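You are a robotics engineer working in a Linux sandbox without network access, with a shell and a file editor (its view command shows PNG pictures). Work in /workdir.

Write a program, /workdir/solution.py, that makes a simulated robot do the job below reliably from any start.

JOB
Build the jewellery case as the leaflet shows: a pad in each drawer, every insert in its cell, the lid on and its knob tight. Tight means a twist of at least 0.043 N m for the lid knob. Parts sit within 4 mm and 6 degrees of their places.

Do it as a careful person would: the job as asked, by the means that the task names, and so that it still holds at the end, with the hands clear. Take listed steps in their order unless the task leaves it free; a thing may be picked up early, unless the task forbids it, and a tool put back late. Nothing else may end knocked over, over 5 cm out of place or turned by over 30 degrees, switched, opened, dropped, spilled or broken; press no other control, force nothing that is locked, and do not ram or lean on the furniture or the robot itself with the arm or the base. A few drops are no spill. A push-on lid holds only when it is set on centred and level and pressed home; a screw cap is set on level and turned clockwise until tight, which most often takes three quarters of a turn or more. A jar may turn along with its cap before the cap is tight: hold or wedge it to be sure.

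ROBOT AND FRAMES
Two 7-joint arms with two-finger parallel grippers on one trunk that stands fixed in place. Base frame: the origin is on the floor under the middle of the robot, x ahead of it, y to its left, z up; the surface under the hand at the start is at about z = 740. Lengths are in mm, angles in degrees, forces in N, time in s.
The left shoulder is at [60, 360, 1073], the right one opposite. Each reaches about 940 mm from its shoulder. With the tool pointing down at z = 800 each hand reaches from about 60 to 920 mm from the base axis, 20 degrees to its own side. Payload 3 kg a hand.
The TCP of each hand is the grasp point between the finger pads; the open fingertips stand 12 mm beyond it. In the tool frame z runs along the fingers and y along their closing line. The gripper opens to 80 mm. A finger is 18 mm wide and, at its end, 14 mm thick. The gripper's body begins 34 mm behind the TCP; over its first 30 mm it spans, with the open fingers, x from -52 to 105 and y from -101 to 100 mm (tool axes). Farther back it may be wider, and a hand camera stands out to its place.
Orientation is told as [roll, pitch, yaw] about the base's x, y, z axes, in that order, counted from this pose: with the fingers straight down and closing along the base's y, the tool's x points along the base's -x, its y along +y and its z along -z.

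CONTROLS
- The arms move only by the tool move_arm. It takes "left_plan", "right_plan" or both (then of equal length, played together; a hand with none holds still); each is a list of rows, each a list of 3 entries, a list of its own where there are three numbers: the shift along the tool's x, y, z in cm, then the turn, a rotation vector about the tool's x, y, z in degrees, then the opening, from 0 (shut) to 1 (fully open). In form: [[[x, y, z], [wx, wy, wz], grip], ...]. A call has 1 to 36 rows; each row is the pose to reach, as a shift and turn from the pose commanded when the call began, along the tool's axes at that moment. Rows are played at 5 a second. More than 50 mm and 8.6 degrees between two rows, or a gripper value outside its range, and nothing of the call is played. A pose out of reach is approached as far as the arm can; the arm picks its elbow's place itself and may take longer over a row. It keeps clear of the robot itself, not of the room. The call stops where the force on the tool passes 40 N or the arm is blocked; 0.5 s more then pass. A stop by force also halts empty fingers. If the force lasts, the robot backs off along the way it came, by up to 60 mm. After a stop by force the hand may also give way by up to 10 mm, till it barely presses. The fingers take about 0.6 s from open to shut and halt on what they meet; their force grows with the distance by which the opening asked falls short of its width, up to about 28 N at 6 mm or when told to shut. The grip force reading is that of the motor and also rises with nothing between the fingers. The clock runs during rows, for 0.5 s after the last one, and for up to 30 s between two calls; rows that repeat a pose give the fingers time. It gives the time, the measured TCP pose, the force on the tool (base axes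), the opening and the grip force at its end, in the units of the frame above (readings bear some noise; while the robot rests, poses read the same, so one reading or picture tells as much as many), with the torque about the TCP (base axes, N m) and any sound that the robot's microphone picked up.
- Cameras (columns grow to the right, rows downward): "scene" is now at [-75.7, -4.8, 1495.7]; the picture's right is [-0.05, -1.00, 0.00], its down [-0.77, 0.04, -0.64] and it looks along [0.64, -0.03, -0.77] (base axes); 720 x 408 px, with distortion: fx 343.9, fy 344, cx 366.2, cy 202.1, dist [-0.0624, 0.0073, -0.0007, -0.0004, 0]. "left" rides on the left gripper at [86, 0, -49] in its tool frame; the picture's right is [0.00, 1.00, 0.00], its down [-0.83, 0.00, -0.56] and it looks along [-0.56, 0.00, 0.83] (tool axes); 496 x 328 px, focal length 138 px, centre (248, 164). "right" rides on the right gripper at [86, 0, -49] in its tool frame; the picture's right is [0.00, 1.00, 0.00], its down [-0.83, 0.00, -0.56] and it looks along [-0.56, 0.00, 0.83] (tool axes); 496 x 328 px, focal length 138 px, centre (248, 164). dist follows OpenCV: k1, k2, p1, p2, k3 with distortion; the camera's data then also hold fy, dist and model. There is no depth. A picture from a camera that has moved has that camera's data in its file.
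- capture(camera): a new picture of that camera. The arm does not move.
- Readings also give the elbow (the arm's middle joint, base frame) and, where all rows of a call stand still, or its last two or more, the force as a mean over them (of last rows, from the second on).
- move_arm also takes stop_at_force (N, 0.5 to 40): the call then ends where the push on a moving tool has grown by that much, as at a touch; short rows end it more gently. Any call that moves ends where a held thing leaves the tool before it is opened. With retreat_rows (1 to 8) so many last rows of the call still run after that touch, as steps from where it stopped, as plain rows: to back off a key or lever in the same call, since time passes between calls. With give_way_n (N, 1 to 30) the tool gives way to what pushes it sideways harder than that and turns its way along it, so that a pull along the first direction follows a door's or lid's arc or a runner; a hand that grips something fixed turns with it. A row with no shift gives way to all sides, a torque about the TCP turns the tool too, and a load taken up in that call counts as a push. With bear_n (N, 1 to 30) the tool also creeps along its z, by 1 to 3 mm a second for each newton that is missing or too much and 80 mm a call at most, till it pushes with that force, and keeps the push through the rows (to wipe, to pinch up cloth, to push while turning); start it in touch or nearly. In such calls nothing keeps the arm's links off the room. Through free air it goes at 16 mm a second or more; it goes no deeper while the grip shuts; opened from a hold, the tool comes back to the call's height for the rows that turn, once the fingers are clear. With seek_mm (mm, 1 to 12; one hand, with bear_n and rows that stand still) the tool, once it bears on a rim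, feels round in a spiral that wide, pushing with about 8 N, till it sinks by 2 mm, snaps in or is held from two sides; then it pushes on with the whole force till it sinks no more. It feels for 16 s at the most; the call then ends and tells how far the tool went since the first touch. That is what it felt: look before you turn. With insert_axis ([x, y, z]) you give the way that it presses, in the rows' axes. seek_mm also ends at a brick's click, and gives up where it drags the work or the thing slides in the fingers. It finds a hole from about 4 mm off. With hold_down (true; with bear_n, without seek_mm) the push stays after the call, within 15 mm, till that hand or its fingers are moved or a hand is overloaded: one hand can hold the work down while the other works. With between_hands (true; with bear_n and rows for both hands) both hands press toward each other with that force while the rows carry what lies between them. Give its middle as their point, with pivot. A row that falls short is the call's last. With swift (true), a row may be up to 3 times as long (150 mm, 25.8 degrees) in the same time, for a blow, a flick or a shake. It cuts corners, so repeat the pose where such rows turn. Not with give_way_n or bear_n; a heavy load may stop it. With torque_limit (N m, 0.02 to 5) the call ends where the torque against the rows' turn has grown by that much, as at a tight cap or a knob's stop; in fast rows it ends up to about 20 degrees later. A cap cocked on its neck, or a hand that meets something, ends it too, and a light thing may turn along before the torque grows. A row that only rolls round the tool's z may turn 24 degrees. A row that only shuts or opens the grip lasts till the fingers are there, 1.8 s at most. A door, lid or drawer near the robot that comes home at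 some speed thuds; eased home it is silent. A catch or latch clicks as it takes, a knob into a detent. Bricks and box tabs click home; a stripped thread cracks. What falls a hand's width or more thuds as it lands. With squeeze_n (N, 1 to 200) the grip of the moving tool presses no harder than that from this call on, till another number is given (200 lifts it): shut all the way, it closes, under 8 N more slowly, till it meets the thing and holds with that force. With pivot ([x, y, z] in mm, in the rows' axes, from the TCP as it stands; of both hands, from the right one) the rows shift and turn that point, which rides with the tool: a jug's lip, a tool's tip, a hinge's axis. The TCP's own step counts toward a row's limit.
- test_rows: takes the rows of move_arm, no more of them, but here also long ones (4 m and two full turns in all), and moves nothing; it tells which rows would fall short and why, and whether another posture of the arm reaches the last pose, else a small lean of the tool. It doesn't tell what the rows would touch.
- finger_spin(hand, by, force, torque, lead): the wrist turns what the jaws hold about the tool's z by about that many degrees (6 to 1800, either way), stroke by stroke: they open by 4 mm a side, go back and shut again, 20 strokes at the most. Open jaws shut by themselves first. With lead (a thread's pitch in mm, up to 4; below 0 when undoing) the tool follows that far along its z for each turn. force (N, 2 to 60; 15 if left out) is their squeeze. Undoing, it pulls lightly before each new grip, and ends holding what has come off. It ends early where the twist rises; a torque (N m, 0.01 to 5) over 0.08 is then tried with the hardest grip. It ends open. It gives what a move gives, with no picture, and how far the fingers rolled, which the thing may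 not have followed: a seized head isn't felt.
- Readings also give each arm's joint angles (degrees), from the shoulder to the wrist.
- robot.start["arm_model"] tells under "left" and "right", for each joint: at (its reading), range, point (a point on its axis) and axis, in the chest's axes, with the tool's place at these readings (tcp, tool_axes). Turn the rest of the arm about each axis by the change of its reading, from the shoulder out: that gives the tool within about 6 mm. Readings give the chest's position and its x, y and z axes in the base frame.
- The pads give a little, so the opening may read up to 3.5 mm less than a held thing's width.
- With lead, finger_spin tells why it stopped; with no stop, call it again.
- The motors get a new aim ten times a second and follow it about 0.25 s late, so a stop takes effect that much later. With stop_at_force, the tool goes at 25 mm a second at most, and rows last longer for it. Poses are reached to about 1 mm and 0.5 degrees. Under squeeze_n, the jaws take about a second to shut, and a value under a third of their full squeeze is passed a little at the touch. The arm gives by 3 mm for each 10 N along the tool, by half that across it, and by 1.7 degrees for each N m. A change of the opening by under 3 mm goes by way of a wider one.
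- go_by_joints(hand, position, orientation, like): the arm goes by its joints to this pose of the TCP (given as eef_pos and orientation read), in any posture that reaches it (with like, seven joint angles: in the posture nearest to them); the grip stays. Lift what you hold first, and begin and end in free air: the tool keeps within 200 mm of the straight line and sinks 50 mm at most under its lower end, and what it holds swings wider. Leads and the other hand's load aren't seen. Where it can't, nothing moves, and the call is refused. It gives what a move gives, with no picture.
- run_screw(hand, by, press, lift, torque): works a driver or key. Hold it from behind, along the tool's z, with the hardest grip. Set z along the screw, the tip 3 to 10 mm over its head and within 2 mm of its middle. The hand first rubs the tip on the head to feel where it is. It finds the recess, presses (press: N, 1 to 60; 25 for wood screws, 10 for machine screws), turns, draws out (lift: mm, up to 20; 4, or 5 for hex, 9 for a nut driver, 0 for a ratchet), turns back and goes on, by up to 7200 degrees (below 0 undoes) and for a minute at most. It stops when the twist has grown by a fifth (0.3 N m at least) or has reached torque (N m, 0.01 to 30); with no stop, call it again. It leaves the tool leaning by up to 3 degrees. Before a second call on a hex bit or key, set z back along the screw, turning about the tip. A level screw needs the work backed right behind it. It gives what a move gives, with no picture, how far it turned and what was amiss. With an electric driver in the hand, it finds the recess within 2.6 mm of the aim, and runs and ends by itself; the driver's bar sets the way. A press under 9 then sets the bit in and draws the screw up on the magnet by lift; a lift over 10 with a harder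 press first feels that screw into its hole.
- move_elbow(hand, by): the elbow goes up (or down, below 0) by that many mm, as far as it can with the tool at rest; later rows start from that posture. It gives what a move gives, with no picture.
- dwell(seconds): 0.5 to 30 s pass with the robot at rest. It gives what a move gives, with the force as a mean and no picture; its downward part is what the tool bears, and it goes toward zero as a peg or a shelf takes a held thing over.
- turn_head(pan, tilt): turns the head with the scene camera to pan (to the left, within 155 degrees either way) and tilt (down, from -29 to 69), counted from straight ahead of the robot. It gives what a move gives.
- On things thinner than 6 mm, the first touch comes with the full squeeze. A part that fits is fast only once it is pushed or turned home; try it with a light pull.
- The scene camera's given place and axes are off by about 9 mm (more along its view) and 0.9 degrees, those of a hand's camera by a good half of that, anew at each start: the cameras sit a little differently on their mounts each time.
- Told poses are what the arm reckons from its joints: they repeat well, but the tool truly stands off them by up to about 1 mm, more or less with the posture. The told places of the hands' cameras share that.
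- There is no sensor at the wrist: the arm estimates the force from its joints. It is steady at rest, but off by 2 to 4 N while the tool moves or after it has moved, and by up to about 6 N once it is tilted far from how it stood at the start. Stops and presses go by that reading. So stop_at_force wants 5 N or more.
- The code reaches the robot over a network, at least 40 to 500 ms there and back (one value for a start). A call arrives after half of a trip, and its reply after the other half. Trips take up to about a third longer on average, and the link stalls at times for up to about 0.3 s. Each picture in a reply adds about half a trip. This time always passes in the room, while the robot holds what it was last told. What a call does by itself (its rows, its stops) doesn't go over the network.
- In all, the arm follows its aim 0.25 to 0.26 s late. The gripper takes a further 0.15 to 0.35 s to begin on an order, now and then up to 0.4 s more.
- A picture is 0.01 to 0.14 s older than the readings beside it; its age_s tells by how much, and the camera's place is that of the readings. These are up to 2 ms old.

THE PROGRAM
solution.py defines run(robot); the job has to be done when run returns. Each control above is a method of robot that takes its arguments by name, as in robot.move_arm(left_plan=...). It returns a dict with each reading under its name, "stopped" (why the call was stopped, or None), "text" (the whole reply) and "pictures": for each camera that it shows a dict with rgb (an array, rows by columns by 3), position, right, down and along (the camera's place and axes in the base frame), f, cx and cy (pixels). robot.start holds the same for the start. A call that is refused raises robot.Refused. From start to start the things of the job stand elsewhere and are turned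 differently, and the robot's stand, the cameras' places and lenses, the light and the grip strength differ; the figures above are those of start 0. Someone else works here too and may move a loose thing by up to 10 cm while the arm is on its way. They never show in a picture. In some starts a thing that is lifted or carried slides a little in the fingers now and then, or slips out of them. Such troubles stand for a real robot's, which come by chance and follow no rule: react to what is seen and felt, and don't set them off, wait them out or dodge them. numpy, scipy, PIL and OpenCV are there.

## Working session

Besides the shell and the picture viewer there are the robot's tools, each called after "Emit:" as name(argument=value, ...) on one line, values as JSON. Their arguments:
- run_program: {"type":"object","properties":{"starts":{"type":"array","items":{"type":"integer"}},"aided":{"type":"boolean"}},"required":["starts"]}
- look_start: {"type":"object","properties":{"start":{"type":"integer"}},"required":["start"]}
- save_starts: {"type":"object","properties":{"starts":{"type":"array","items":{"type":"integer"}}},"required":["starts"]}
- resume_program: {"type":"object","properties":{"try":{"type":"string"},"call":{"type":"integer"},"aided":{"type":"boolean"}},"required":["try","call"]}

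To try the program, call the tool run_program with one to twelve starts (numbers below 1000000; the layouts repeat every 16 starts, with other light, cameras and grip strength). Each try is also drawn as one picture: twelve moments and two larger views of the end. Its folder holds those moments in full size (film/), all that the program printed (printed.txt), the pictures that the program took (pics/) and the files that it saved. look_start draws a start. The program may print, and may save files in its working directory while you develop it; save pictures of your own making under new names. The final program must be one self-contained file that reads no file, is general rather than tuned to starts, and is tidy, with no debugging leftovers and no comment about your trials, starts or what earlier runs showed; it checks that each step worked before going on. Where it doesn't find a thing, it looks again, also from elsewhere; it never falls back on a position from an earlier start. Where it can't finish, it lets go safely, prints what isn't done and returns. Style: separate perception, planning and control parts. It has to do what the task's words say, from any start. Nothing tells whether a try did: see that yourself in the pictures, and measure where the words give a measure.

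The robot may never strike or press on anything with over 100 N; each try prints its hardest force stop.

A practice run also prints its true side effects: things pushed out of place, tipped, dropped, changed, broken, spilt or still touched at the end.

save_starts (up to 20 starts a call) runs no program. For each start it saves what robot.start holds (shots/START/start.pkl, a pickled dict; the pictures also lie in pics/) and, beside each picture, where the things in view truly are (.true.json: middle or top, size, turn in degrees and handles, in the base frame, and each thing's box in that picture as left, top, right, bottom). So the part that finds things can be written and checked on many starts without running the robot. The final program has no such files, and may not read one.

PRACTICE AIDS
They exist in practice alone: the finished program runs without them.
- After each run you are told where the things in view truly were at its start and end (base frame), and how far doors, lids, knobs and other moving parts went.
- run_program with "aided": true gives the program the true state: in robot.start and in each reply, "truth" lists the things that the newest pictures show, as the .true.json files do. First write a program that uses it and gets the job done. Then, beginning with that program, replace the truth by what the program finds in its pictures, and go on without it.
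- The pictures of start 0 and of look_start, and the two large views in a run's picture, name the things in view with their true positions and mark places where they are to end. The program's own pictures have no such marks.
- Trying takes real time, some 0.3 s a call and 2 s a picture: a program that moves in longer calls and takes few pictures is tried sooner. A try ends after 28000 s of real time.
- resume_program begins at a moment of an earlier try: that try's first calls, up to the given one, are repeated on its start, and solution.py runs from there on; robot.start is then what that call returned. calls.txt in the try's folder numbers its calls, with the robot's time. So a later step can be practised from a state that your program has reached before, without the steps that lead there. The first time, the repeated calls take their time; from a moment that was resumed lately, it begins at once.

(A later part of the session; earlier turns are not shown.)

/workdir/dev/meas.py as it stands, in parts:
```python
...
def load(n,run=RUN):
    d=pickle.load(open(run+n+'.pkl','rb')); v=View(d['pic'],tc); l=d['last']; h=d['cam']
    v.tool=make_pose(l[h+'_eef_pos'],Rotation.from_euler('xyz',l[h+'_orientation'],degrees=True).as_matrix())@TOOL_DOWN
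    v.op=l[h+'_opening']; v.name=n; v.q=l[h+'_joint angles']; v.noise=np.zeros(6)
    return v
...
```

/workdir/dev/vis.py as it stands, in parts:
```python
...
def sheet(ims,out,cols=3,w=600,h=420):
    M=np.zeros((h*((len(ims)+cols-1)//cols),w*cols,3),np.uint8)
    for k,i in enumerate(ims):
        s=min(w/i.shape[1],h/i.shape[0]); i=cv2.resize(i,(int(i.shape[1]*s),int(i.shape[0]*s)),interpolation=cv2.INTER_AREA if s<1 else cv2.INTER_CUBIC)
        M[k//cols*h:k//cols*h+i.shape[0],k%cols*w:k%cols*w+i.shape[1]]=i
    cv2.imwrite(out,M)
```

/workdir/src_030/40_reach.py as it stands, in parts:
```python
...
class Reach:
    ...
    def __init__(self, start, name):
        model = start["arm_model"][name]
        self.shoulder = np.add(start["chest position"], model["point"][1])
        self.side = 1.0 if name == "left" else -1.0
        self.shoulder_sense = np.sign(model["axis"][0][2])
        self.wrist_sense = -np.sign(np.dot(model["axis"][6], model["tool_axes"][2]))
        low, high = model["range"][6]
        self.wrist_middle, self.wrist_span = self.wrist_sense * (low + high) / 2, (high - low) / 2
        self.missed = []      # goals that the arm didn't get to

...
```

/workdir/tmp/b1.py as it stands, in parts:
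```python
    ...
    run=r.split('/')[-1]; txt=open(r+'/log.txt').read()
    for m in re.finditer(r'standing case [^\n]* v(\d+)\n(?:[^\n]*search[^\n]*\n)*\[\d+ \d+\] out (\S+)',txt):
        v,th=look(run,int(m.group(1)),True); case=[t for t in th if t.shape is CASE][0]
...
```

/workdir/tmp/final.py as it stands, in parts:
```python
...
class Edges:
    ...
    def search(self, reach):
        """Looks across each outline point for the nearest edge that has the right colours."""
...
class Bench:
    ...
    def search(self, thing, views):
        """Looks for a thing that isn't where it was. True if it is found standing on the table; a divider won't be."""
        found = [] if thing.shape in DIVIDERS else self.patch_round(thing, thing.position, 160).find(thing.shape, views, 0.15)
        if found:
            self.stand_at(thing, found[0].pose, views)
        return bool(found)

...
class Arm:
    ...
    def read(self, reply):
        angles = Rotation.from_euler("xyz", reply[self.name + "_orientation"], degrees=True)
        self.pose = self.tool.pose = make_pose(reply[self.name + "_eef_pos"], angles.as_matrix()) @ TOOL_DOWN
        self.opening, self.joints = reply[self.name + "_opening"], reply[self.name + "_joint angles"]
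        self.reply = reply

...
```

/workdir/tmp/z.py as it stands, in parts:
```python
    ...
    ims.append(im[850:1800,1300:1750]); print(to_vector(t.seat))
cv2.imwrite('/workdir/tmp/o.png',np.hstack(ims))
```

Emit:
run_program(starts=[93,94,95,96,97,98,99,100,101,102,103,104])

```text
start 93: the program ran to its end; ended at 1278 s after 583 calls; force stops 0; side effects: none; picture: runs/032_start93/film.png
truly, at the start (base frame, mm): jewellery case middle [756.0, 11.0, 774.0], turned 28.0 degrees; small drawer middle [626.0, 157.0, 755.0], turned -77.0 degrees; drawer pad middle [496.0, -11.0, 748.0], turned -10.0 degrees; small drawer middle [556.0, 243.0, 755.0], turned -88.0 degrees; drawer pad middle [782.0, 220.0, 748.0], turned -71.0 degrees; small drawer middle [612.0, 328.0, 755.0], turned -96.0 degrees; drawer pad middle [848.0, 310.0, 748.0], turned 88.0 degrees; long divider middle [711.0, 461.0, 759.0], turned 9.0 degrees; short divider middle [716.0, 430.0, 759.0], turned 9.0 degrees; short divider middle [721.0, 398.0, 759.0], turned 9.0 degrees; ring roll middle [586.0, -42.0, 748.0], turned -86.0 degrees; ring roll middle [683.0, -243.0, 748.0], turned -109.0 degrees; ring roll middle [768.0, -181.0, 748.0], turned 92.0 degrees; watch pillow middle [561.0, -274.0, 753.0], turned -17.0 degrees; stud pad middle [604.0, -169.0, 748.0], turned -9.0 degrees; watch pillow middle [555.0, -428.0, 753.0], turned 134.0 degrees
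truly, at the end (base frame, mm): jewellery case middle [550.0, -16.0, 774.0], turned 179.0 degrees; small drawer middle [550.0, -10.0, 759.0], turned 179.0 degrees; small drawer middle [606.0, -10.0, 759.0], turned 179.0 degrees; small drawer middle [495.0, -9.0, 759.0], turned 179.0 degrees; long divider middle [550.0, -17.0, 793.0], turned 179.0 degrees; short divider middle [577.0, -17.0, 793.0], turned -91.0 degrees; short divider middle [524.0, -16.0, 793.0], turned -90.0 degrees; ring roll middle [604.0, 9.0, 787.0], turned 180.0 degrees; ring roll middle [603.0, 24.0, 787.0], turned 179.0 degrees; ring roll middle [603.0, -7.0, 787.0], turned 0.0 degrees; watch pillow middle [550.0, -41.0, 792.0], turned 0.0 degrees; stud pad middle [550.0, 9.0, 787.0], turned -1.0 degrees; watch pillow middle [496.0, -41.0, 792.0], turned 179.0 degrees; stud pad middle [497.0, 9.0, 787.0], turned 179.0 degrees; window lid middle [550.0, -16.0, 809.0], turned 180.0 degrees; lid knob middle [550.0, -16.0, 824.0], turned -177.0 degrees

start 94: the program ran to its end; ended at 1223 s after 541 calls; force stops 0; side effects: none; picture: runs/032_start94/film.png
truly, at the start (base frame, mm): jewellery case middle [711.0, -164.0, 774.0], turned -93.0 degrees; small drawer middle [440.0, 75.0, 755.0], turned 171.0 degrees; drawer pad middle [735.0, 80.0, 748.0], turned -9.0 degrees; small drawer middle [501.0, -108.0, 755.0], turned -14.0 degrees; drawer pad middle [624.0, 162.0, 748.0], turned 97.0 degrees; small drawer middle [463.0, 238.0, 755.0], turned -140.0 degrees; drawer pad middle [623.0, 6.0, 748.0], turned 164.0 degrees; long divider middle [627.0, 308.0, 759.0], turned 6.0 degrees; short divider middle [631.0, 276.0, 759.0], turned 6.0 degrees; short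 divider middle [634.0, 245.0, 759.0], turned 6.0 degrees; ring roll middle [573.0, -561.0, 748.0], turned 109.0 degrees; ring roll middle [506.0, -572.0, 748.0], turned -48.0 degrees; ring roll middle [792.0, -347.0, 748.0], turned -125.0 degrees; watch pillow middle [456.0, -311.0, 753.0], turned 103.0 degrees; stud pad middle [584.0, -246.0, 748.0], turned -162.0 degrees; watch pillow middle [493.0, -461.0, 753.0], turned 93.0 degrees
truly, at the end (base frame, mm): jewellery case middle [582.0, -23.0, 774.0], turned -49.0 degrees; small drawer middle [614.0, -69.0, 759.0], turned -49.0 degrees; small drawer middle [577.0, -27.0, 759.0], turned -49.0 degrees; small drawer middle [541.0, 15.0, 759.0], turned -49.0 degrees; long divider middle [582.0, -23.0, 793.0], turned -49.0 degrees; short divider middle [565.0, -3.0, 793.0], turned 41.0 degrees; short divider middle [600.0, -43.0, 793.0], turned 41.0 degrees; ring roll middle [529.0, 0.0, 787.0], turned -49.0 degrees; ring roll middle [541.0, 11.0, 787.0], turned 131.0 degrees; watch pillow middle [601.0, -6.0, 792.0], turned -49.0 degrees; stud pad middle [599.0, -79.0, 787.0], turned -49.0 degrees; watch pillow middle [635.0, -46.0, 792.0], turned -49.0 degrees; stud pad middle [564.0, -39.0, 787.0], turned -50.0 degrees; window lid middle [582.0, -23.0, 809.0], turned 131.0 degrees; lid knob middle [582.0, -23.0, 824.0], turned 142.0 degrees; ring box lid middle [611.0, 653.0, 750.0], turned 7.0 degrees

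start 95: the program ran to its end; ended at 1345 s after 548 calls; force stops 0; side effects: none; picture: runs/032_start95/film.png
truly, at the start (base frame, mm): jewellery case middle [745.0, -22.0, 774.0], turned -23.0 degrees; small drawer middle [501.0, 86.0, 755.0], turned -93.0 degrees; drawer pad middle [541.0, -19.0, 748.0], turned -50.0 degrees; small drawer middle [618.0, 181.0, 755.0], turned -89.0 degrees; drawer pad middle [720.0, 300.0, 748.0], turned -109.0 degrees; small drawer middle [459.0, 286.0, 755.0], turned -154.0 degrees; drawer pad middle [759.0, 154.0, 748.0], turned 7.0 degrees; long divider middle [587.0, 432.0, 759.0], turned 1.0 degrees; short divider middle [587.0, 400.0, 759.0], turned 1.0 degrees; short divider middle [588.0, 368.0, 759.0], turned 1.0 degrees; ring roll middle [521.0, -235.0, 748.0], turned -17.0 degrees; ring roll middle [651.0, -411.0, 748.0], turned -116.0 degrees; ring roll middle [583.0, -505.0, 748.0], turned 158.0 degrees; watch pillow middle [590.0, -159.0, 753.0], turned -176.0 degrees; stud pad middle [512.0, -394.0, 748.0], turned 140.0 degrees; watch pillow middle [485.0, -156.0, 753.0], turned 168.0 degrees
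truly, at the end (base frame, mm): jewellery case middle [561.0, -44.0, 774.0], turned 175.0 degrees; small drawer middle [506.0, -32.0, 759.0], turned 175.0 degrees; small drawer middle [616.0, -42.0, 759.0], turned 175.0 degrees; small drawer middle [561.0, -37.0, 759.0], turned 175.0 degrees; long divider middle [561.0, -44.0, 793.0], turned 175.0 degrees; short divider middle [588.0, -46.0, 793.0], turned -95.0 degrees; short divider middle [535.0, -42.0, 793.0], turned -95.0 degrees; ring roll middle [615.0, -38.0, 787.0], turned -5.0 degrees; ring roll middle [618.0, -7.0, 787.0], turned 175.0 degrees; ring roll middle [617.0, -23.0, 787.0], turned -5.0 degrees; watch pillow middle [559.0, -69.0, 792.0], turned 175.0 degrees; stud pad middle [563.0, -19.0, 787.0], turned 175.0 degrees; watch pillow middle [507.0, -65.0, 792.0], turned 176.0 degrees; stud pad middle [510.0, -14.0, 787.0], turned -5.0 degrees; window lid middle [561.0, -44.0, 809.0], turned 176.0 degrees; lid knob middle [561.0, -44.0, 824.0], turned -111.0 degrees

start 96: the program ran to its end; ended at 1140 s after 511 calls; force stops 0; side effects: none; picture: runs/032_start96/film.png
truly, at the start (base frame, mm): jewellery case middle [618.0, -116.0, 774.0], turned 87.0 degrees; small drawer middle [503.0, -53.0, 755.0], turned 10.0 degrees; drawer pad middle [677.0, 41.0, 748.0], turned -125.0 degrees; small drawer middle [399.0, 26.0, 755.0], turned -15.0 degrees; drawer pad middle [642.0, 149.0, 748.0], turned 88.0 degrees; small drawer middle [456.0, 169.0, 755.0], turned 158.0 degrees; drawer pad middle [613.0, 236.0, 748.0], turned 100.0 degrees; long divider middle [542.0, 377.0, 759.0], turned 1.0 degrees; short divider middle [543.0, 345.0, 759.0], turned 1.0 degrees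; short divider middle [544.0, 313.0, 759.0], turned 1.0 degrees; ring roll middle [659.0, -529.0, 748.0], turned -33.0 degrees; ring roll middle [406.0, -405.0, 748.0], turned -30.0 degrees; ring roll middle [524.0, -454.0, 748.0], turned 70.0 degrees; watch pillow middle [410.0, -89.0, 753.0], turned 120.0 degrees; stud pad middle [469.0, -321.0, 748.0], turned -170.0 degrees; watch pillow middle [486.0, -207.0, 753.0], turned -3.0 degrees
truly, at the end (base frame, mm): jewellery case middle [620.0, -103.0, 774.0], turned -137.0 degrees; small drawer middle [575.0, -136.0, 759.0], turned -137.0 degrees; small drawer middle [615.0, -99.0, 759.0], turned -137.0 degrees; small drawer middle [655.0, -61.0, 759.0], turned -137.0 degrees; long divider middle [620.0, -104.0, 793.0], turned -137.0 degrees; short divider middle [640.0, -85.0, 793.0], turned -47.0 degrees; short divider middle [601.0, -122.0, 793.0], turned -47.0 degrees; ring roll middle [641.0, -49.0, 787.0], turned 45.0 degrees; ring roll middle [630.0, -38.0, 787.0], turned 43.0 degrees; ring roll middle [651.0, -61.0, 787.0], turned -136.0 degrees; watch pillow middle [637.0, -121.0, 792.0], turned 43.0 degrees; stud pad middle [604.0, -85.0, 787.0], turned -137.0 degrees; watch pillow middle [599.0, -158.0, 792.0], turned 43.0 degrees; stud pad middle [565.0, -121.0, 787.0], turned -137.0 degrees; window lid middle [620.0, -103.0, 809.0], turned -137.0 degrees; lid knob middle [620.0, -103.0, 824.0], turned 84.0 degrees

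start 97: the program ran to its end; ended at 1056 s after 479 calls; force stops 0; side effects: none; picture: runs/032_start97/film.png
truly, at the start (base frame, mm): jewellery case middle [712.0, 83.0, 774.0], turned -131.0 degrees; small drawer middle [429.0, 3.0, 755.0], turned -179.0 degrees; drawer pad middle [550.0, 7.0, 748.0], turned 146.0 degrees; small drawer middle [463.0, 281.0, 755.0], turned -175.0 degrees; drawer pad middle [876.0, 251.0, 748.0], turned 107.0 degrees; small drawer middle [579.0, 269.0, 755.0], turned -33.0 degrees; drawer pad middle [756.0, 397.0, 748.0], turned 37.0 degrees; long divider middle [541.0, 507.0, 759.0], turned 4.0 degrees; short divider middle [543.0, 475.0, 759.0], turned 4.0 degrees; short divider middle [545.0, 443.0, 759.0], turned 4.0 degrees; ring roll middle [485.0, -230.0, 748.0], turned -90.0 degrees; ring roll middle [504.0, -352.0, 748.0], turned 85.0 degrees; ring roll middle [548.0, -122.0, 748.0], turned -117.0 degrees; watch pillow middle [482.0, 144.0, 753.0], turned -81.0 degrees; stud pad middle [551.0, -246.0, 748.0], turned -98.0 degrees; watch pillow middle [572.0, -350.0, 753.0], turned -123.0 degrees
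truly, at the end (base frame, mm): jewellery case middle [640.0, 101.0, 774.0], turned 150.0 degrees; small drawer middle [691.0, 79.0, 759.0], turned 150.0 degrees; small drawer middle [595.0, 134.0, 759.0], turned 150.0 degrees; small drawer middle [643.0, 106.0, 759.0], turned 150.0 degrees; long divider middle [640.0, 101.0, 793.0], turned -30.0 degrees; short divider middle [662.0, 88.0, 793.0], turned -120.0 degrees; short divider middle [617.0, 114.0, 793.0], turned -120.0 degrees; ring roll middle [690.0, 84.0, 787.0], turned -30.0 degrees; ring roll middle [698.0, 97.0, 787.0], turned 150.0 degrees; ring roll middle [706.0, 110.0, 787.0], turned -30.0 degrees; watch pillow middle [627.0, 78.0, 792.0], turned 150.0 degrees; stud pad middle [652.0, 122.0, 787.0], turned -30.0 degrees; watch pillow middle [582.0, 104.0, 792.0], turned 150.0 degrees; stud pad middle [606.0, 149.0, 787.0], turned -30.0 degrees; window lid middle [640.0, 101.0, 809.0], turned 150.0 degrees; lid knob middle [640.0, 101.0, 824.0], turned 96.0 degrees

start 98: the program ran to its end; ended at 1368 s after 616 calls; force stops 0; side effects: none; picture: runs/032_start98/film.png
truly, at the start (base frame, mm): jewellery case middle [752.0, 15.0, 774.0], turned 171.0 degrees; small drawer middle [497.0, 66.0, 755.0], turned 115.0 degrees; drawer pad middle [630.0, 166.0, 748.0], turned -90.0 degrees; small drawer middle [501.0, 194.0, 755.0], turned -88.0 degrees; drawer pad middle [575.0, -124.0, 748.0], turned 152.0 degrees; small drawer middle [539.0, 297.0, 755.0], turned -97.0 degrees; drawer pad middle [802.0, 175.0, 748.0], turned 140.0 degrees; long divider middle [667.0, 429.0, 759.0], turned -3.0 degrees; short divider middle [665.0, 397.0, 759.0], turned -3.0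 degrees; short divider middle [663.0, 365.0, 759.0], turned -3.0 degrees; ring roll middle [449.0, -491.0, 748.0], turned -78.0 degrees; ring roll middle [767.0, -393.0, 748.0], turned -104.0 degrees; ring roll middle [441.0, -195.0, 748.0], turned 121.0 degrees; watch pillow middle [607.0, -427.0, 753.0], turned 170.0 degrees; stud pad middle [451.0, -35.0, 748.0], turned 33.0 degrees; watch pillow middle [547.0, -255.0, 753.0], turned -100.0 degrees
truly, at the end (base frame, mm): jewellery case middle [579.0, 41.0, 774.0], turned -100.0 degrees; small drawer middle [564.0, -13.0, 759.0], turned -100.0 degrees; small drawer middle [582.0, 96.0, 759.0], turned -100.0 degrees; small drawer middle [573.0, 42.0, 759.0], turned -100.0 degrees; long divider middle [580.0, 40.0, 793.0], turned -100.0 degrees; short divider middle [584.0, 67.0, 793.0], turned -9.0 degrees; short divider middle [575.0, 15.0, 793.0], turned -10.0 degrees; ring roll middle [564.0, 97.0, 787.0], turned 80.0 degrees; ring roll middle [580.0, 94.0, 787.0], turned 80.0 degrees; ring roll middle [548.0, 100.0, 787.0], turned -100.0 degrees; watch pillow middle [604.0, 36.0, 792.0], turned -99.0 degrees; stud pad middle [546.0, -8.0, 787.0], turned 80.0 degrees; watch pillow middle [595.0, -15.0, 792.0], turned -100.0 degrees; stud pad middle [555.0, 45.0, 787.0], turned 80.0 degrees; window lid middle [579.0, 41.0, 809.0], turned -99.0 degrees; lid knob middle [579.0, 41.0, 824.0], turned -51.0 degrees

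start 99: the program ran to its end; ended at 1096 s after 488 calls; force stops 0; side effects: none; picture: runs/032_start99/film.png
truly, at the start (base frame, mm): jewellery case middle [695.0, -9.0, 774.0], turned -147.0 degrees; small drawer middle [485.0, 4.0, 755.0], turned -92.0 degrees; drawer pad middle [715.0, 158.0, 748.0], turned -100.0 degrees; small drawer middle [482.0, 223.0, 755.0], turned -90.0 degrees; drawer pad middle [622.0, 285.0, 748.0], turned -35.0 degrees; small drawer middle [467.0, 91.0, 755.0], turned 107.0 degrees; drawer pad middle [448.0, 398.0, 748.0], turned 21.0 degrees; long divider middle [594.0, 478.0, 759.0], turned 4.0 degrees; short divider middle [596.0, 447.0, 759.0], turned 4.0 degrees; short divider middle [598.0, 415.0, 759.0], turned 4.0 degrees; ring roll middle [409.0, -243.0, 748.0], turned -54.0 degrees; ring roll middle [438.0, -323.0, 748.0], turned -118.0 degrees; ring roll middle [757.0, -459.0, 748.0], turned 161.0 degrees; watch pillow middle [421.0, -101.0, 753.0], turned 152.0 degrees; stud pad middle [586.0, -396.0, 748.0], turned 148.0 degrees; watch pillow middle [455.0, -430.0, 753.0], turned -29.0 degrees
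truly, at the end (base frame, mm): jewellery case middle [562.0, 18.0, 774.0], turned -110.0 degrees; small drawer middle [537.0, -31.0, 759.0], turned -109.0 degrees; small drawer middle [574.0, 73.0, 759.0], turned -109.0 degrees; small drawer middle [555.0, 21.0, 759.0], turned -109.0 degrees; long divider middle [563.0, 18.0, 793.0], turned -110.0 degrees; short divider middle [572.0, 43.0, 793.0], turned -19.0 degrees; short divider middle [554.0, -7.0, 793.0], turned -20.0 degrees; ring roll middle [571.0, 71.0, 787.0], turned 71.0 degrees; ring roll middle [541.0, 81.0, 787.0], turned 71.0 degrees; ring roll middle [556.0, 76.0, 787.0], turned -109.0 degrees; watch pillow middle [586.0, 10.0, 792.0], turned -109.0 degrees; stud pad middle [539.0, 26.0, 787.0], turned 71.0 degrees; watch pillow middle [569.0, -39.0, 792.0], turned 71.0 degrees; stud pad middle [521.0, -23.0, 787.0], turned 71.0 degrees; window lid middle [562.0, 18.0, 809.0], turned -109.0 degrees; lid knob middle [562.0, 18.0, 824.0], turned -153.0 degrees

start 100: the program ran to its end; ended at 1247 s after 558 calls; force stops 0; side effects: none; picture: runs/032_start100/film.png
truly, at the start (base frame, mm): jewellery case middle [707.0, -214.0, 774.0], turned -1.0 degrees; small drawer middle [507.0, -23.0, 755.0], turned -89.0 degrees; drawer pad middle [759.0, -14.0, 748.0], turned -172.0 degrees; small drawer middle [651.0, -87.0, 755.0], turned -91.0 degrees; drawer pad middle [635.0, 77.0, 748.0], turned 172.0 degrees; small drawer middle [478.0, 251.0, 755.0], turned -103.0 degrees; drawer pad middle [818.0, 170.0, 748.0], turned -9.0 degrees; long divider middle [633.0, 336.0, 759.0], turned 2.0 degrees; short divider middle [634.0, 304.0, 759.0], turned 2.0 degrees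; short divider middle [635.0, 272.0, 759.0], turned 2.0 degrees; ring roll middle [698.0, -606.0, 748.0], turned -132.0 degrees; ring roll middle [693.0, -382.0, 748.0], turned 30.0 degrees; ring roll middle [567.0, -187.0, 748.0], turned 1.0 degrees; watch pillow middle [466.0, -255.0, 753.0], turned -138.0 degrees; stud pad middle [599.0, -404.0, 748.0], turned 49.0 degrees; watch pillow middle [524.0, -132.0, 753.0], turned 89.0 degrees
truly, at the end (base frame, mm): jewellery case middle [499.0, 82.0, 774.0], turned 86.0 degrees; long divider middle [500.0, 82.0, 793.0], turned -94.0 degrees; short divider middle [498.0, 56.0, 793.0], turned 176.0 degrees; short divider middle [502.0, 109.0, 793.0], turned 176.0 degrees; ring roll middle [521.0, 28.0, 787.0], turned -93.0 degrees; ring roll middle [537.0, 27.0, 787.0], turned 86.0 degrees; ring roll middle [506.0, 29.0, 787.0], turned 86.0 degrees; watch pillow middle [478.0, 137.0, 792.0], turned -95.0 degrees; stud pad middle [528.0, 133.0, 787.0], turned 86.0 degrees; watch pillow middle [474.0, 84.0, 792.0], turned 86.0 degrees; stud pad middle [524.0, 80.0, 787.0], turned 86.0 degrees; window lid middle [500.0, 82.0, 809.0], turned -94.0 degrees; lid knob middle [500.0, 82.0, 824.0], turned 91.0 degrees; ring box lid middle [611.0, 653.0, 750.0], turned 7.0 degrees; ring box lid middle [609.0, 745.0, 750.0], turned -99.0 degrees; earring box lid middle [731.0, 652.0, 748.0], turned 86.0 degrees

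start 101: the program ran to its end; ended at 1287 s after 535 calls; force stops 0; side effects: none; picture: runs/032_start101/film.png
truly, at the start (base frame, mm): jewellery case middle [768.0, 106.0, 774.0], turned 85.0 degrees; small drawer middle [622.0, 205.0, 755.0], turned 72.0 degrees; drawer pad middle [699.0, 403.0, 748.0], turned 44.0 degrees; small drawer middle [493.0, 295.0, 755.0], turned -92.0 degrees; drawer pad middle [754.0, 275.0, 748.0], turned 133.0 degrees; small drawer middle [533.0, 371.0, 755.0], turned -86.0 degrees; drawer pad middle [598.0, 50.0, 748.0], turned 111.0 degrees; long divider middle [520.0, 527.0, 759.0], turned 9.0 degrees; short divider middle [525.0, 496.0, 759.0], turned 9.0 degrees; short divider middle [530.0, 464.0, 759.0], turned 9.0 degrees; ring roll middle [518.0, -250.0, 748.0], turned 162.0 degrees; ring roll middle [804.0, -367.0, 748.0], turned 136.0 degrees; ring roll middle [553.0, -70.0, 748.0], turned -113.0 degrees; watch pillow middle [463.0, 112.0, 753.0], turned 49.0 degrees; stud pad middle [481.0, -96.0, 748.0], turned -39.0 degrees; watch pillow middle [491.0, -176.0, 753.0], turned -168.0 degrees
truly, at the end (base frame, mm): jewellery case middle [619.0, -51.0, 774.0], turned 151.0 degrees; long divider middle [619.0, -51.0, 793.0], turned 151.0 degrees; short divider middle [643.0, -63.0, 793.0], turned -119.0 degrees; short divider middle [597.0, -38.0, 793.0], turned -119.0 degrees; ring roll middle [685.0, -40.0, 787.0], turned 151.0 degrees; ring roll middle [670.0, -68.0, 787.0], turned -29.0 degrees; ring roll middle [677.0, -54.0, 787.0], turned 151.0 degrees; watch pillow middle [608.0, -72.0, 792.0], turned 151.0 degrees; stud pad middle [585.0, -4.0, 787.0], turned -28.0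 degrees; watch pillow middle [562.0, -47.0, 792.0], turned 151.0 degrees; stud pad middle [631.0, -29.0, 787.0], turned -29.0 degrees; window lid middle [619.0, -51.0, 809.0], turned 152.0 degrees; lid knob middle [619.0, -51.0, 824.0], turned 28.0 degrees; yellow t-shirt middle [559.0, -588.0, 773.0], its own corners (two of the hem, then the upper outer ends) [[539.0, -637.0, 746.0], [545.0, -571.0, 745.0], [539.0, -503.0, 745.0], [597.0, -654.0, 745.0]], the middle of its top edge [574.0, -533.0, 765.0], 20% lying open; carton tray middle [664.0, -590.0, 775.0], turned -90.0 degrees; yellow t-shirt middle [769.0, -592.0, 773.0], its own corners (two of the hem, then the upper outer ends) [[789.0, -543.0, 746.0], [783.0, -609.0, 745.0], [789.0, -677.0, 745.0], [731.0, -526.0, 745.0]], the middle of its top edge [754.0, -647.0, 765.0], 20% lying open

start 102: the program ran to its end; ended at 1120 s after 495 calls; force stops 2, the hardest at 40 N; side effects: none; picture: runs/032_start102/film.png
truly, at the start (base frame, mm): jewellery case middle [446.0, -12.0, 774.0], turned 106.0 degrees; small drawer middle [431.0, 162.0, 755.0], turned -113.0 degrees; drawer pad middle [711.0, 87.0, 748.0], turned -172.0 degrees; small drawer middle [488.0, 281.0, 755.0], turned -129.0 degrees; drawer pad middle [606.0, -8.0, 748.0], turned -26.0 degrees; small drawer middle [364.0, 307.0, 755.0], turned -179.0 degrees; drawer pad middle [617.0, 228.0, 748.0], turned 35.0 degrees; long divider middle [477.0, 461.0, 759.0], turned 4.0 degrees; short divider middle [479.0, 429.0, 759.0], turned 4.0 degrees; short divider middle [482.0, 397.0, 759.0], turned 4.0 degrees; ring roll middle [393.0, -412.0, 748.0], turned 84.0 degrees; ring roll middle [639.0, -435.0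, 748.0], turned -37.0 degrees; ring roll middle [342.0, -295.0, 748.0], turned -150.0 degrees; watch pillow middle [464.0, -214.0, 753.0], turned -133.0 degrees; stud pad middle [704.0, -14.0, 748.0], turned 80.0 degrees; watch pillow middle [377.0, -211.0, 753.0], turned 128.0 degrees
truly, at the end (base frame, mm): jewellery case middle [399.0, -82.0, 774.0], turned 174.0 degrees; long divider middle [399.0, -82.0, 793.0], turned 174.0 degrees; short divider middle [426.0, -85.0, 793.0], turned -96.0 degrees; short divider middle [373.0, -79.0, 793.0], turned -96.0 degrees; ring roll middle [452.0, -77.0, 787.0], turned 174.0 degrees; ring roll middle [454.0, -62.0, 787.0], turned 174.0 degrees; ring roll middle [455.0, -46.0, 787.0], turned -6.0 degrees; watch pillow middle [398.0, -107.0, 792.0], turned 175.0 degrees; stud pad middle [348.0, -52.0, 787.0], turned 174.0 degrees; watch pillow middle [344.0, -102.0, 792.0], turned -5.0 degrees; stud pad middle [402.0, -57.0, 787.0], turned 174.0 degrees; window lid middle [399.0, -82.0, 809.0], turned -5.0 degrees; lid knob middle [399.0, -82.0, 824.0], turned 35.0 degrees; yellow t-shirt middle [669.0, -641.0, 773.0], its own corners (two of the hem, then the upper outer ends) [[689.0, -593.0, 746.0], [684.0, -659.0, 745.0], [690.0, -727.0, 745.0], [631.0, -576.0, 745.0]], the middle of its top edge [654.0, -696.0, 765.0], 20% lying open; carton tray middle [564.0, -640.0, 775.0], turned -90.0 degrees; yellow t-shirt middle [460.0, -638.0, 773.0], its own corners (two of the hem, then the upper outer ends) [[440.0, -687.0, 746.0], [445.0, -621.0, 745.0], [439.0, -553.0, 745.0], [497.0, -704.0, 745.0]], the middle of its top edge [474.0, -583.0, 765.0], 20% lying open

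start 103: the program ran to its end; ended at 1244 s after 551 calls; force stops 0; side effects: none; picture: runs/032_start103/film.png
truly, at the start (base frame, mm): jewellery case middle [664.0, -50.0, 774.0], turned -179.0 degrees; small drawer middle [666.0, 68.0, 755.0], turned 94.0 degrees; drawer pad middle [821.0, -60.0, 748.0], turned 54.0 degrees; small drawer middle [564.0, 209.0, 755.0], turned 172.0 degrees; drawer pad middle [814.0, 110.0, 748.0], turned -167.0 degrees; small drawer middle [691.0, 220.0, 755.0], turned 0.0 degrees; drawer pad middle [854.0, 298.0, 748.0], turned -124.0 degrees; long divider middle [695.0, 411.0, 759.0], turned 27.0 degrees; short divider middle [710.0, 383.0, 759.0], turned 27.0 degrees; short divider middle [725.0, 354.0, 759.0], turned 27.0 degrees; ring roll middle [583.0, -483.0, 748.0], turned -69.0 degrees; ring roll middle [648.0, -146.0, 748.0], turned 92.0 degrees; ring roll middle [674.0, -444.0, 748.0], turned -29.0 degrees; watch pillow middle [560.0, -258.0, 753.0], turned 107.0 degrees; stud pad middle [594.0, -170.0, 748.0], turned 97.0 degrees; watch pillow middle [567.0, -389.0, 753.0], turned -97.0 degrees
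truly, at the end (base frame, mm): jewellery case middle [561.0, 60.0, 774.0], turned 10.0 degrees; long divider middle [561.0, 60.0, 793.0], turned 10.0 degrees; short divider middle [535.0, 56.0, 793.0], turned -80.0 degrees; short divider middle [587.0, 65.0, 793.0], turned -79.0 degrees; ring roll middle [514.0, 26.0, 787.0], turned 10.0 degrees; ring roll middle [517.0, 11.0, 787.0], turned 10.0 degrees; ring roll middle [511.0, 41.0, 787.0], turned 10.0 degrees; watch pillow middle [557.0, 84.0, 792.0], turned -170.0 degrees; stud pad middle [566.0, 36.0, 787.0], turned 10.0 degrees; watch pillow middle [608.0, 94.0, 792.0], turned 10.0 degrees; stud pad middle [617.0, 45.0, 787.0], turned 10.0 degrees; window lid middle [560.0, 60.0, 809.0], turned 11.0 degrees; lid knob middle [560.0, 60.0, 824.0], turned -6.0 degrees; yellow t-shirt middle [610.0, -688.0, 773.0], its own corners (two of the hem, then the upper outer ends) [[590.0, -736.0, 746.0], [595.0, -671.0, 745.0], [589.0, -603.0, 745.0], [647.0, -753.0, 745.0]], the middle of its top edge [624.0, -633.0, 765.0], 20% lying open; carton tray middle [714.0, -690.0, 775.0], turned -90.0 degrees; ring box lid middle [661.0, 753.0, 750.0], turned 7.0 degrees

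start 104: the program ran to its end; ended at 1112 s after 494 calls; force stops 0; side effects: none; picture: runs/032_start104/film.png
truly, at the start (base frame, mm): jewellery case middle [522.0, -72.0, 774.0], turned 97.0 degrees; small drawer middle [433.0, 156.0, 755.0], turned 135.0 degrees; drawer pad middle [736.0, -66.0, 748.0], turned -177.0 degrees; small drawer middle [800.0, 221.0, 755.0], turned 95.0 degrees; drawer pad middle [571.0, 151.0, 748.0], turned 29.0 degrees; small drawer middle [398.0, 3.0, 755.0], turned 178.0 degrees; drawer pad middle [690.0, 57.0, 748.0], turned 138.0 degrees; long divider middle [567.0, 359.0, 759.0], turned -3.0 degrees; short divider middle [565.0, 327.0, 759.0], turned -3.0 degrees; short divider middle [563.0, 295.0, 759.0], turned -3.0 degrees; ring roll middle [630.0, -555.0, 748.0], turned 61.0 degrees; ring roll middle [440.0, -410.0, 748.0], turned -20.0 degrees; ring roll middle [670.0, -403.0, 748.0], turned -20.0 degrees; watch pillow middle [419.0, -230.0, 753.0], turned 89.0 degrees; stud pad middle [648.0, -131.0, 748.0], turned -73.0 degrees; watch pillow middle [532.0, -452.0, 753.0], turned 56.0 degrees
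truly, at the end (base frame, mm): jewellery case middle [439.0, -102.0, 774.0], turned -180.0 degrees; small drawer middle [494.0, -95.0, 759.0], turned -180.0 degrees; small drawer middle [384.0, -95.0, 759.0], turned -180.0 degrees; small drawer middle [440.0, -95.0, 759.0], turned -180.0 degrees; long divider middle [439.0, -102.0, 793.0], turned -179.0 degrees; short divider middle [465.0, -102.0, 793.0], turned -89.0 degrees; short divider middle [413.0, -102.0, 793.0], turned -89.0 degrees; ring roll middle [491.0, -75.0, 787.0], turned -179.0 degrees; ring roll middle [491.0, -91.0, 787.0], turned -1.0 degrees; ring roll middle [491.0, -60.0, 787.0], turned 1.0 degrees; watch pillow middle [439.0, -127.0, 792.0], turned -180.0 degrees; stud pad middle [439.0, -77.0, 787.0], turned 1.0 degrees; watch pillow middle [387.0, -127.0, 792.0], turned -180.0 degrees; stud pad middle [386.0, -77.0, 787.0], turned 1.0 degrees; window lid middle [439.0, -102.0, 809.0], turned 1.0 degrees; lid knob middle [439.0, -102.0, 824.0], turned -90.0 degrees
```

```bash
cd /workdir && ./sm.sh 032; grep -h "LIMIT" runs/032_*/log.txt | cut -c1-700; tail -qn2 runs/032_*/printed.txt | sort | uniq -c; grep -c seek runs/032_*/log.txt
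```

```text
== 032_start100 30 grips
 <293 STOPPED stopped in row 8 (left hand): it> <492 STOPPED stopped in row 26 (right hand): >
 493 REAL lid:
== 032_start101 31 grips

== 032_start102 28 grips

== 032_start103 33 grips
 <79 pick failed>
== 032_start104 28 grips

== 032_start93 34 grips
 <114 pick failed>
== 032_start94 31 grips

== 032_start95 31 grips
 <369 pick failed>
== 032_start96 29 grips

== 032_start97 28 grips

== 032_start98 30 grips
 <335 travel failed (6.26,0.60) (34.30,42.20,6> <373 STOPPED stopped in row 9 (right hand): t>
 374 REAL ring roll:
 414 excess ring roll 6.38
== 032_start99 29 grips

[409 828] LIMIT move_arm (right_plan,stop_at_force) stopped in row 14 (right hand): the force on the tool passed its limit at 40 N (the readings are from after the stop); the commanded pose is now the measured one ((0.80,0.30,-1.20),(0.10,-0.10,-1.40)) ((8.30,16.70,-36.20,112.90,12.30,54.30,-50.50),(-4.60,15.20,36.00,150.30,-27.80,19.30,-34.20)) ((599.70,620.10,989.10),(398.30,-106.50,815.20)) ((220.00,386.00,1357.00),(210.90,-323.00,1360.10))
[442 903] LIMIT move_arm (right_plan,stop_at_force) stopped in row 15 (right hand): the force on the tool passed its limit at 40 N (the readings are from after the stop); the commanded pose is now the measured one ((-0.50,-0.20,-1.00),(-1.40,-2.00,3.90)) ((-23.70,14.40,-2.10,112.60,1.10,53.30,-155.80),(-9.20,11.00,44.00,157.60,-28.50,16.40,-29.40)) ((602.60,620.60,986.10),(346.40,-108.20,816.10)) ((204.10,426.00,1359.10),(186.00,-322.00,1372.00))
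runs/032_start100/log.txt:1
runs/032_start101/log.txt:0
runs/032_start102/log.txt:0
runs/032_start103/log.txt:0
runs/032_start104/log.txt:0
runs/032_start93/log.txt:1
runs/032_start94/log.txt:0
runs/032_start95/log.txt:0
runs/032_start96/log.txt:0
runs/032_start97/log.txt:0
runs/032_start98/log.txt:0
runs/032_start99/log.txt:0
```

View /workdir/runs/032_start94/film.png

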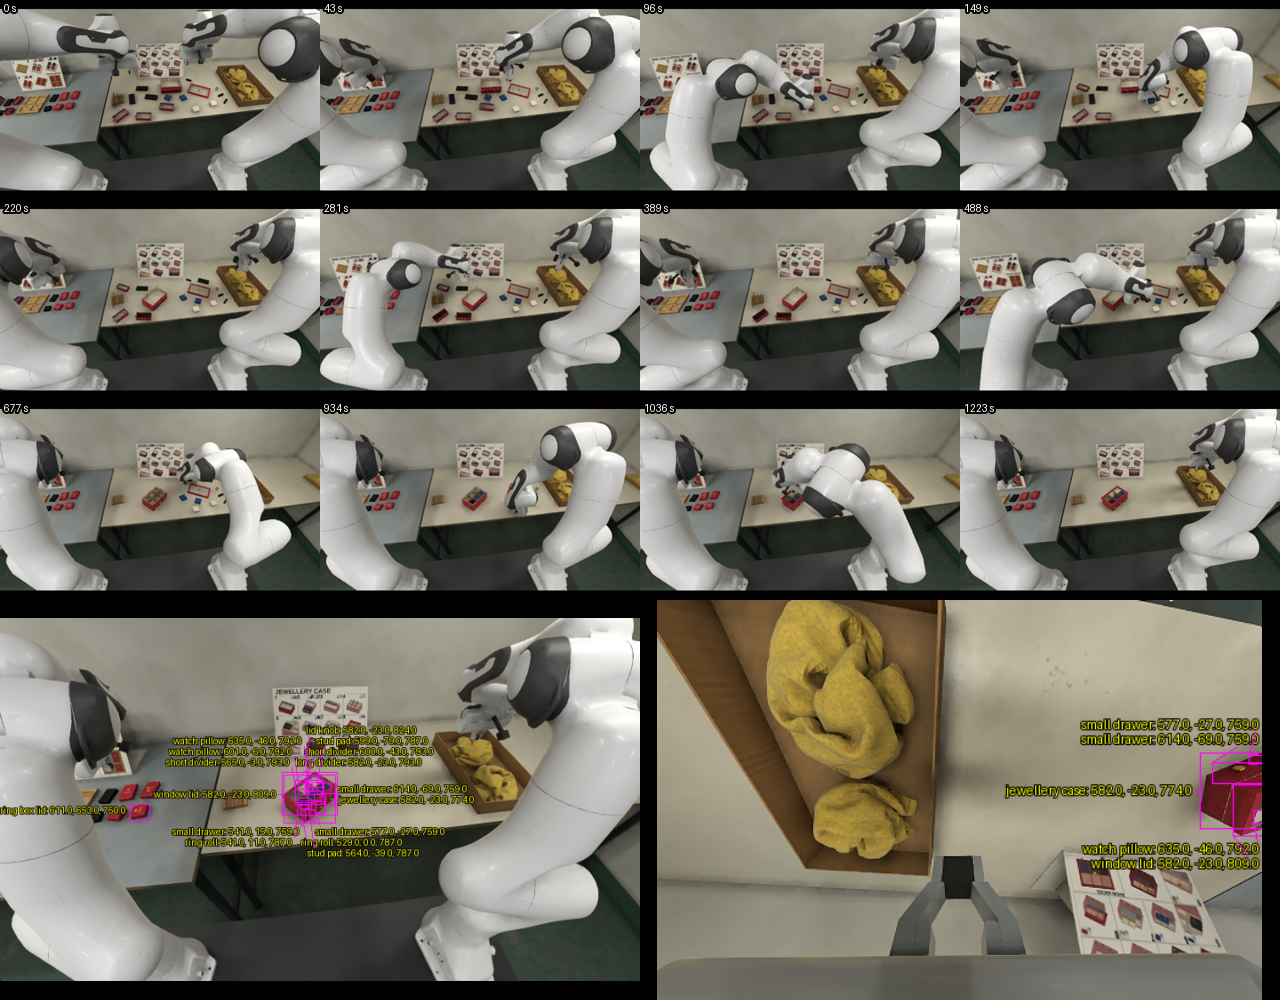

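```bash
cd /workdir && cat > tmp/sheet.py <<'EOF'
# sheet.py BATCH : the view from above before the lid goes on, and the last view, of each run
import sys,glob,re,cv2,numpy as np,pickle
tiles=[]
for r in sorted(glob.glob(f'/workdir/runs/{sys.argv[1]}_start*'),key=lambda s:int(s.split('start')[1])):
    log=open(r+'/log.txt').read(); outs=re.findall(r'\] out (\S+)',log)
    part=log[log.index('fill the lid'):] if 'fill the lid' in log else log
    n=int(re.search(r'standing case .* v(\d+)',part).group(1))
    d=pickle.load(open(f'{r}/look{n:03d}.pkl','rb')); im=np.asarray(d['pic']['rgb'])[:,:,2::-1].copy()
    p=[p for s,p in d['things'] if s=='case'][0]; pic=d['pic']
    pts=np.array([(p@[x,y,62,1])[:3] for x,y in((-95,70),(95,70),(95,-70),(-95,-70))])-pic['position']
    px=np.c_[pts@pic['right'],pts@pic['down']]/(pts@pic['along'])[:,None]*pic['f']+(pic['cx'],pic['cy'])
    t=cv2.warpPerspective(im,cv2.getPerspectiveTransform(np.float32(px),np.float32([(0,0),(320,0),(320,236),(0,236)])),(320,236),flags=cv2.INTER_CUBIC)
    cv2.putText(t,r.split('_')[-1],(2,14),0,0.5,(0,255,255),1); tiles.append(t); print(r.split('/')[-1],outs,[l[-28:] for l in re.findall(r'spin .*',log)][-2:])
tiles+=[np.zeros_like(tiles[0])]*(-len(tiles)%4)
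cv2.imwrite('/workdir/tmp/o.png',np.vstack([np.hstack(tiles[i:i+4]) for i in range(0,len(tiles),4)]))
EOF
python tmp/sheet.py 032; cat src/40_reach.py
```

```text
032_start93 ['78.00', '29.00', '-0.50', '76.00', '29.50', '-1.00', '76.50', '28.50', '-0.50'] ['ose to the torque asked for)', 'ose to the torque asked for)']
032_start94 ['76.00', '29.50', '-1.00', '76.00', '29.00', '-1.00', '75.50', '29.00', '-1.00'] ['ose to the torque asked for)', 'ose to the torque asked for)']
032_start95 ['77.00', '29.00', '-0.50', '76.00', '28.50', '-1.00', '75.50', '29.00', '-1.00'] ['ose to the torque asked for)', 'ose to the torque asked for)']
032_start96 ['76.00', '29.00', '-1.00', '76.50', '29.00', '-0.50', '76.00', '29.00', '-1.00'] ['ose to the torque asked for)', 'ose to the torque asked for)']
032_start97 ['76.00', '28.00', '-0.50', '76.50', '30.50', '-0.50', '77.50', '29.00', '-1.50'] ['ose to the torque asked for)', 'ose to the torque asked for)']
032_start98 ['76.50', '28.50', '-1.00', '75.50', '30.00', '-1.00', '76.50', '31.00', '-1.00'] ['ose to the torque asked for)', 'ose to the torque asked for)']
032_start99 ['75.50', '29.00', '-0.50', '75.50', '31.00', '-1.00', '75.50', '29.00', '-1.00'] ['ose to the torque asked for)', 'ose to the torque asked for)']
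032_start100 ['77.00', '29.00', '-1.00', '76.00', '29.00', '-1.00', '76.50', '29.50', '-1.00'] ['ose to the torque asked for)', 'ose to the torque asked for)']
032_start101 ['76.50', '29.50', '-0.50', '76.50', '29.50', '-1.00', '74.00', '30.50', '-1.00'] ['ose to the torque asked for)', 'ose to the torque asked for)']
032_start102 ['76.00', '29.00', '-0.50', '75.50', '28.50', '-0.50', '76.00', '29.00', '-1.00'] ['ose to the torque asked for)', 'ose to the torque asked for)']
032_start103 ['76.00', '29.50', '-1.00', '75.50', '30.00', '-1.00', '75.00', '29.00', '-1.00'] ['ose to the torque asked for)', 'ose to the torque asked for)']
032_start104 ['75.50', '29.00', '-1.00', '75.50', '29.00', '-1.00', '76.00', '29.00', '-1.00'] ['ose to the torque asked for)', 'ose to the torque asked for)']

# ======================================================================================== planning

UPPER_ARM, FOREARM, LONGEST_STRETCH = 327.0, 393.0, 695.0


class Reach:
    """Which tool poses an arm can take, and the ways between them."""

    def __init__(self, start, name):
        model = start["arm_model"][name]
        self.shoulder = np.add(start["chest position"], model["point"][1])
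        self.side = 1.0 if name == "left" else -1.0
        self.shoulder_sense = np.sign(model["axis"][0][2])
        self.wrist_sense = -np.sign(np.dot(model["axis"][6], model["tool_axes"][2]))
        low, high = model["range"][6]
        self.wrist_middle, self.wrist_span = self.wrist_sense * (low + high) / 2, (high - low) / 2
        self.missed = []      # goals that the arm didn't get to

    def bearing(self, pose):
        x, y = pose[:2, 3] - self.shoulder[:2]
        return np.degrees(np.arctan2(y, x))

    def wrist_turn(self, pose):
        """The last joint's angle, counted from the middle of its range."""
        return wrap(tool_yaw(pose) - self.bearing(pose) - self.wrist_middle)

    def posture(self, pose):
        """Rough joint angles for a pose with the elbow up."""
        wrist = self.wrist_sense * (self.wrist_turn(pose) + self.wrist_middle)
        return [float(self.shoulder_sense * self.bearing(pose)), 25.0, 0.0, 100.0, 0.0, 75.0, float(wrist)]

    def easy_pose(self, start, spot):
        """The tool pointing down at a spot, mirrored to the arm's side, with the last joint as near as is easy to how it starts."""
        spot = make_pose(np.multiply(spot, (1, self.side, 1)))
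        return tool_pose(spot[:3, 3], np.clip(self.wrist_turn(start), -110, 110) + self.wrist_middle + self.bearing(spot))

    def wrist(self, pose):
        """Where the wrist is, counted from the shoulder."""
        axis = pose[:3, 2]
        to_flange = pose[:3, 3] - 210 * axis - self.shoulder
        outward = to_flange - (to_flange @ axis) * axis
        return to_flange - 88 * outward / np.linalg.norm(outward)

    def cost(self, pose):
        """Grows as the pose nears the arm's limits, or those at which the wrist flips over; infinite beyond the limits."""
        outward, sideways, upward = (turn(z=-self.bearing(pose)) @ pose)[:3, 2]
        wrist_room = self.wrist_span - abs(self.wrist_turn(pose)) - 1.3 * abs(np.degrees(np.arcsin(sideways)))
        wrist = self.wrist(pose)
        stretch, from_other_shoulder = np.linalg.norm([wrist, wrist + (0, 2 * self.shoulder[1], 0)], axis=1)
        if not 225 < stretch < LONGEST_STRETCH or wrist_room < 14 or from_other_shoulder < 290:
            return np.inf
        at_wrist = np.arccos((FOREARM ** 2 + stretch ** 2 - UPPER_ARM ** 2) / (2 * FOREARM * stretch))
        forearm_slope = np.arcsin(wrist[2] / stretch) - at_wrist - np.radians(12)
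        bend = outward * np.sin(forearm_slope) - upward * np.cos(forearm_slope)
        cost = max(0.0, stretch - 620) / 60 + max(0.0, 35 - wrist_room) / 20 + 4 * max(0.0, abs(sideways) - 2 * bend - 0.1)
        return cost + 3 * sum(close(pose, goal, 70, 25) for goal in self.missed)

    def leg(self, start, goal, step=45.0):
        """Rows on a straight line that speed up and slow down gently, turning the way the wrist allows."""
        yaws = [self.wrist_turn(pose) + self.bearing(pose) + self.wrist_middle for pose in (start, goal)]
        ends = np.array([np.r_[to_vector(turn(z=-yaw) @ pose @ TOOL_DOWN)[3:5], yaw, pose[:3, 3]]
                         for yaw, pose in zip(yaws, (start, goal))])
        change = ends[1] - ends[0]
        count = int(np.ceil(max(np.linalg.norm(change[3:]) / step, np.linalg.norm(change[:3]) / 7.5, 1)))
        speeds = np.convolve(np.ones(count), np.ones(min(count, 3)))
        states = ends[0] + np.cumsum(speeds)[:, None] / speeds.sum() * change
        return [standing(*state[3:], state[2]) @ turn(*state[:2]) @ TOOL_DOWN for state in states]
```

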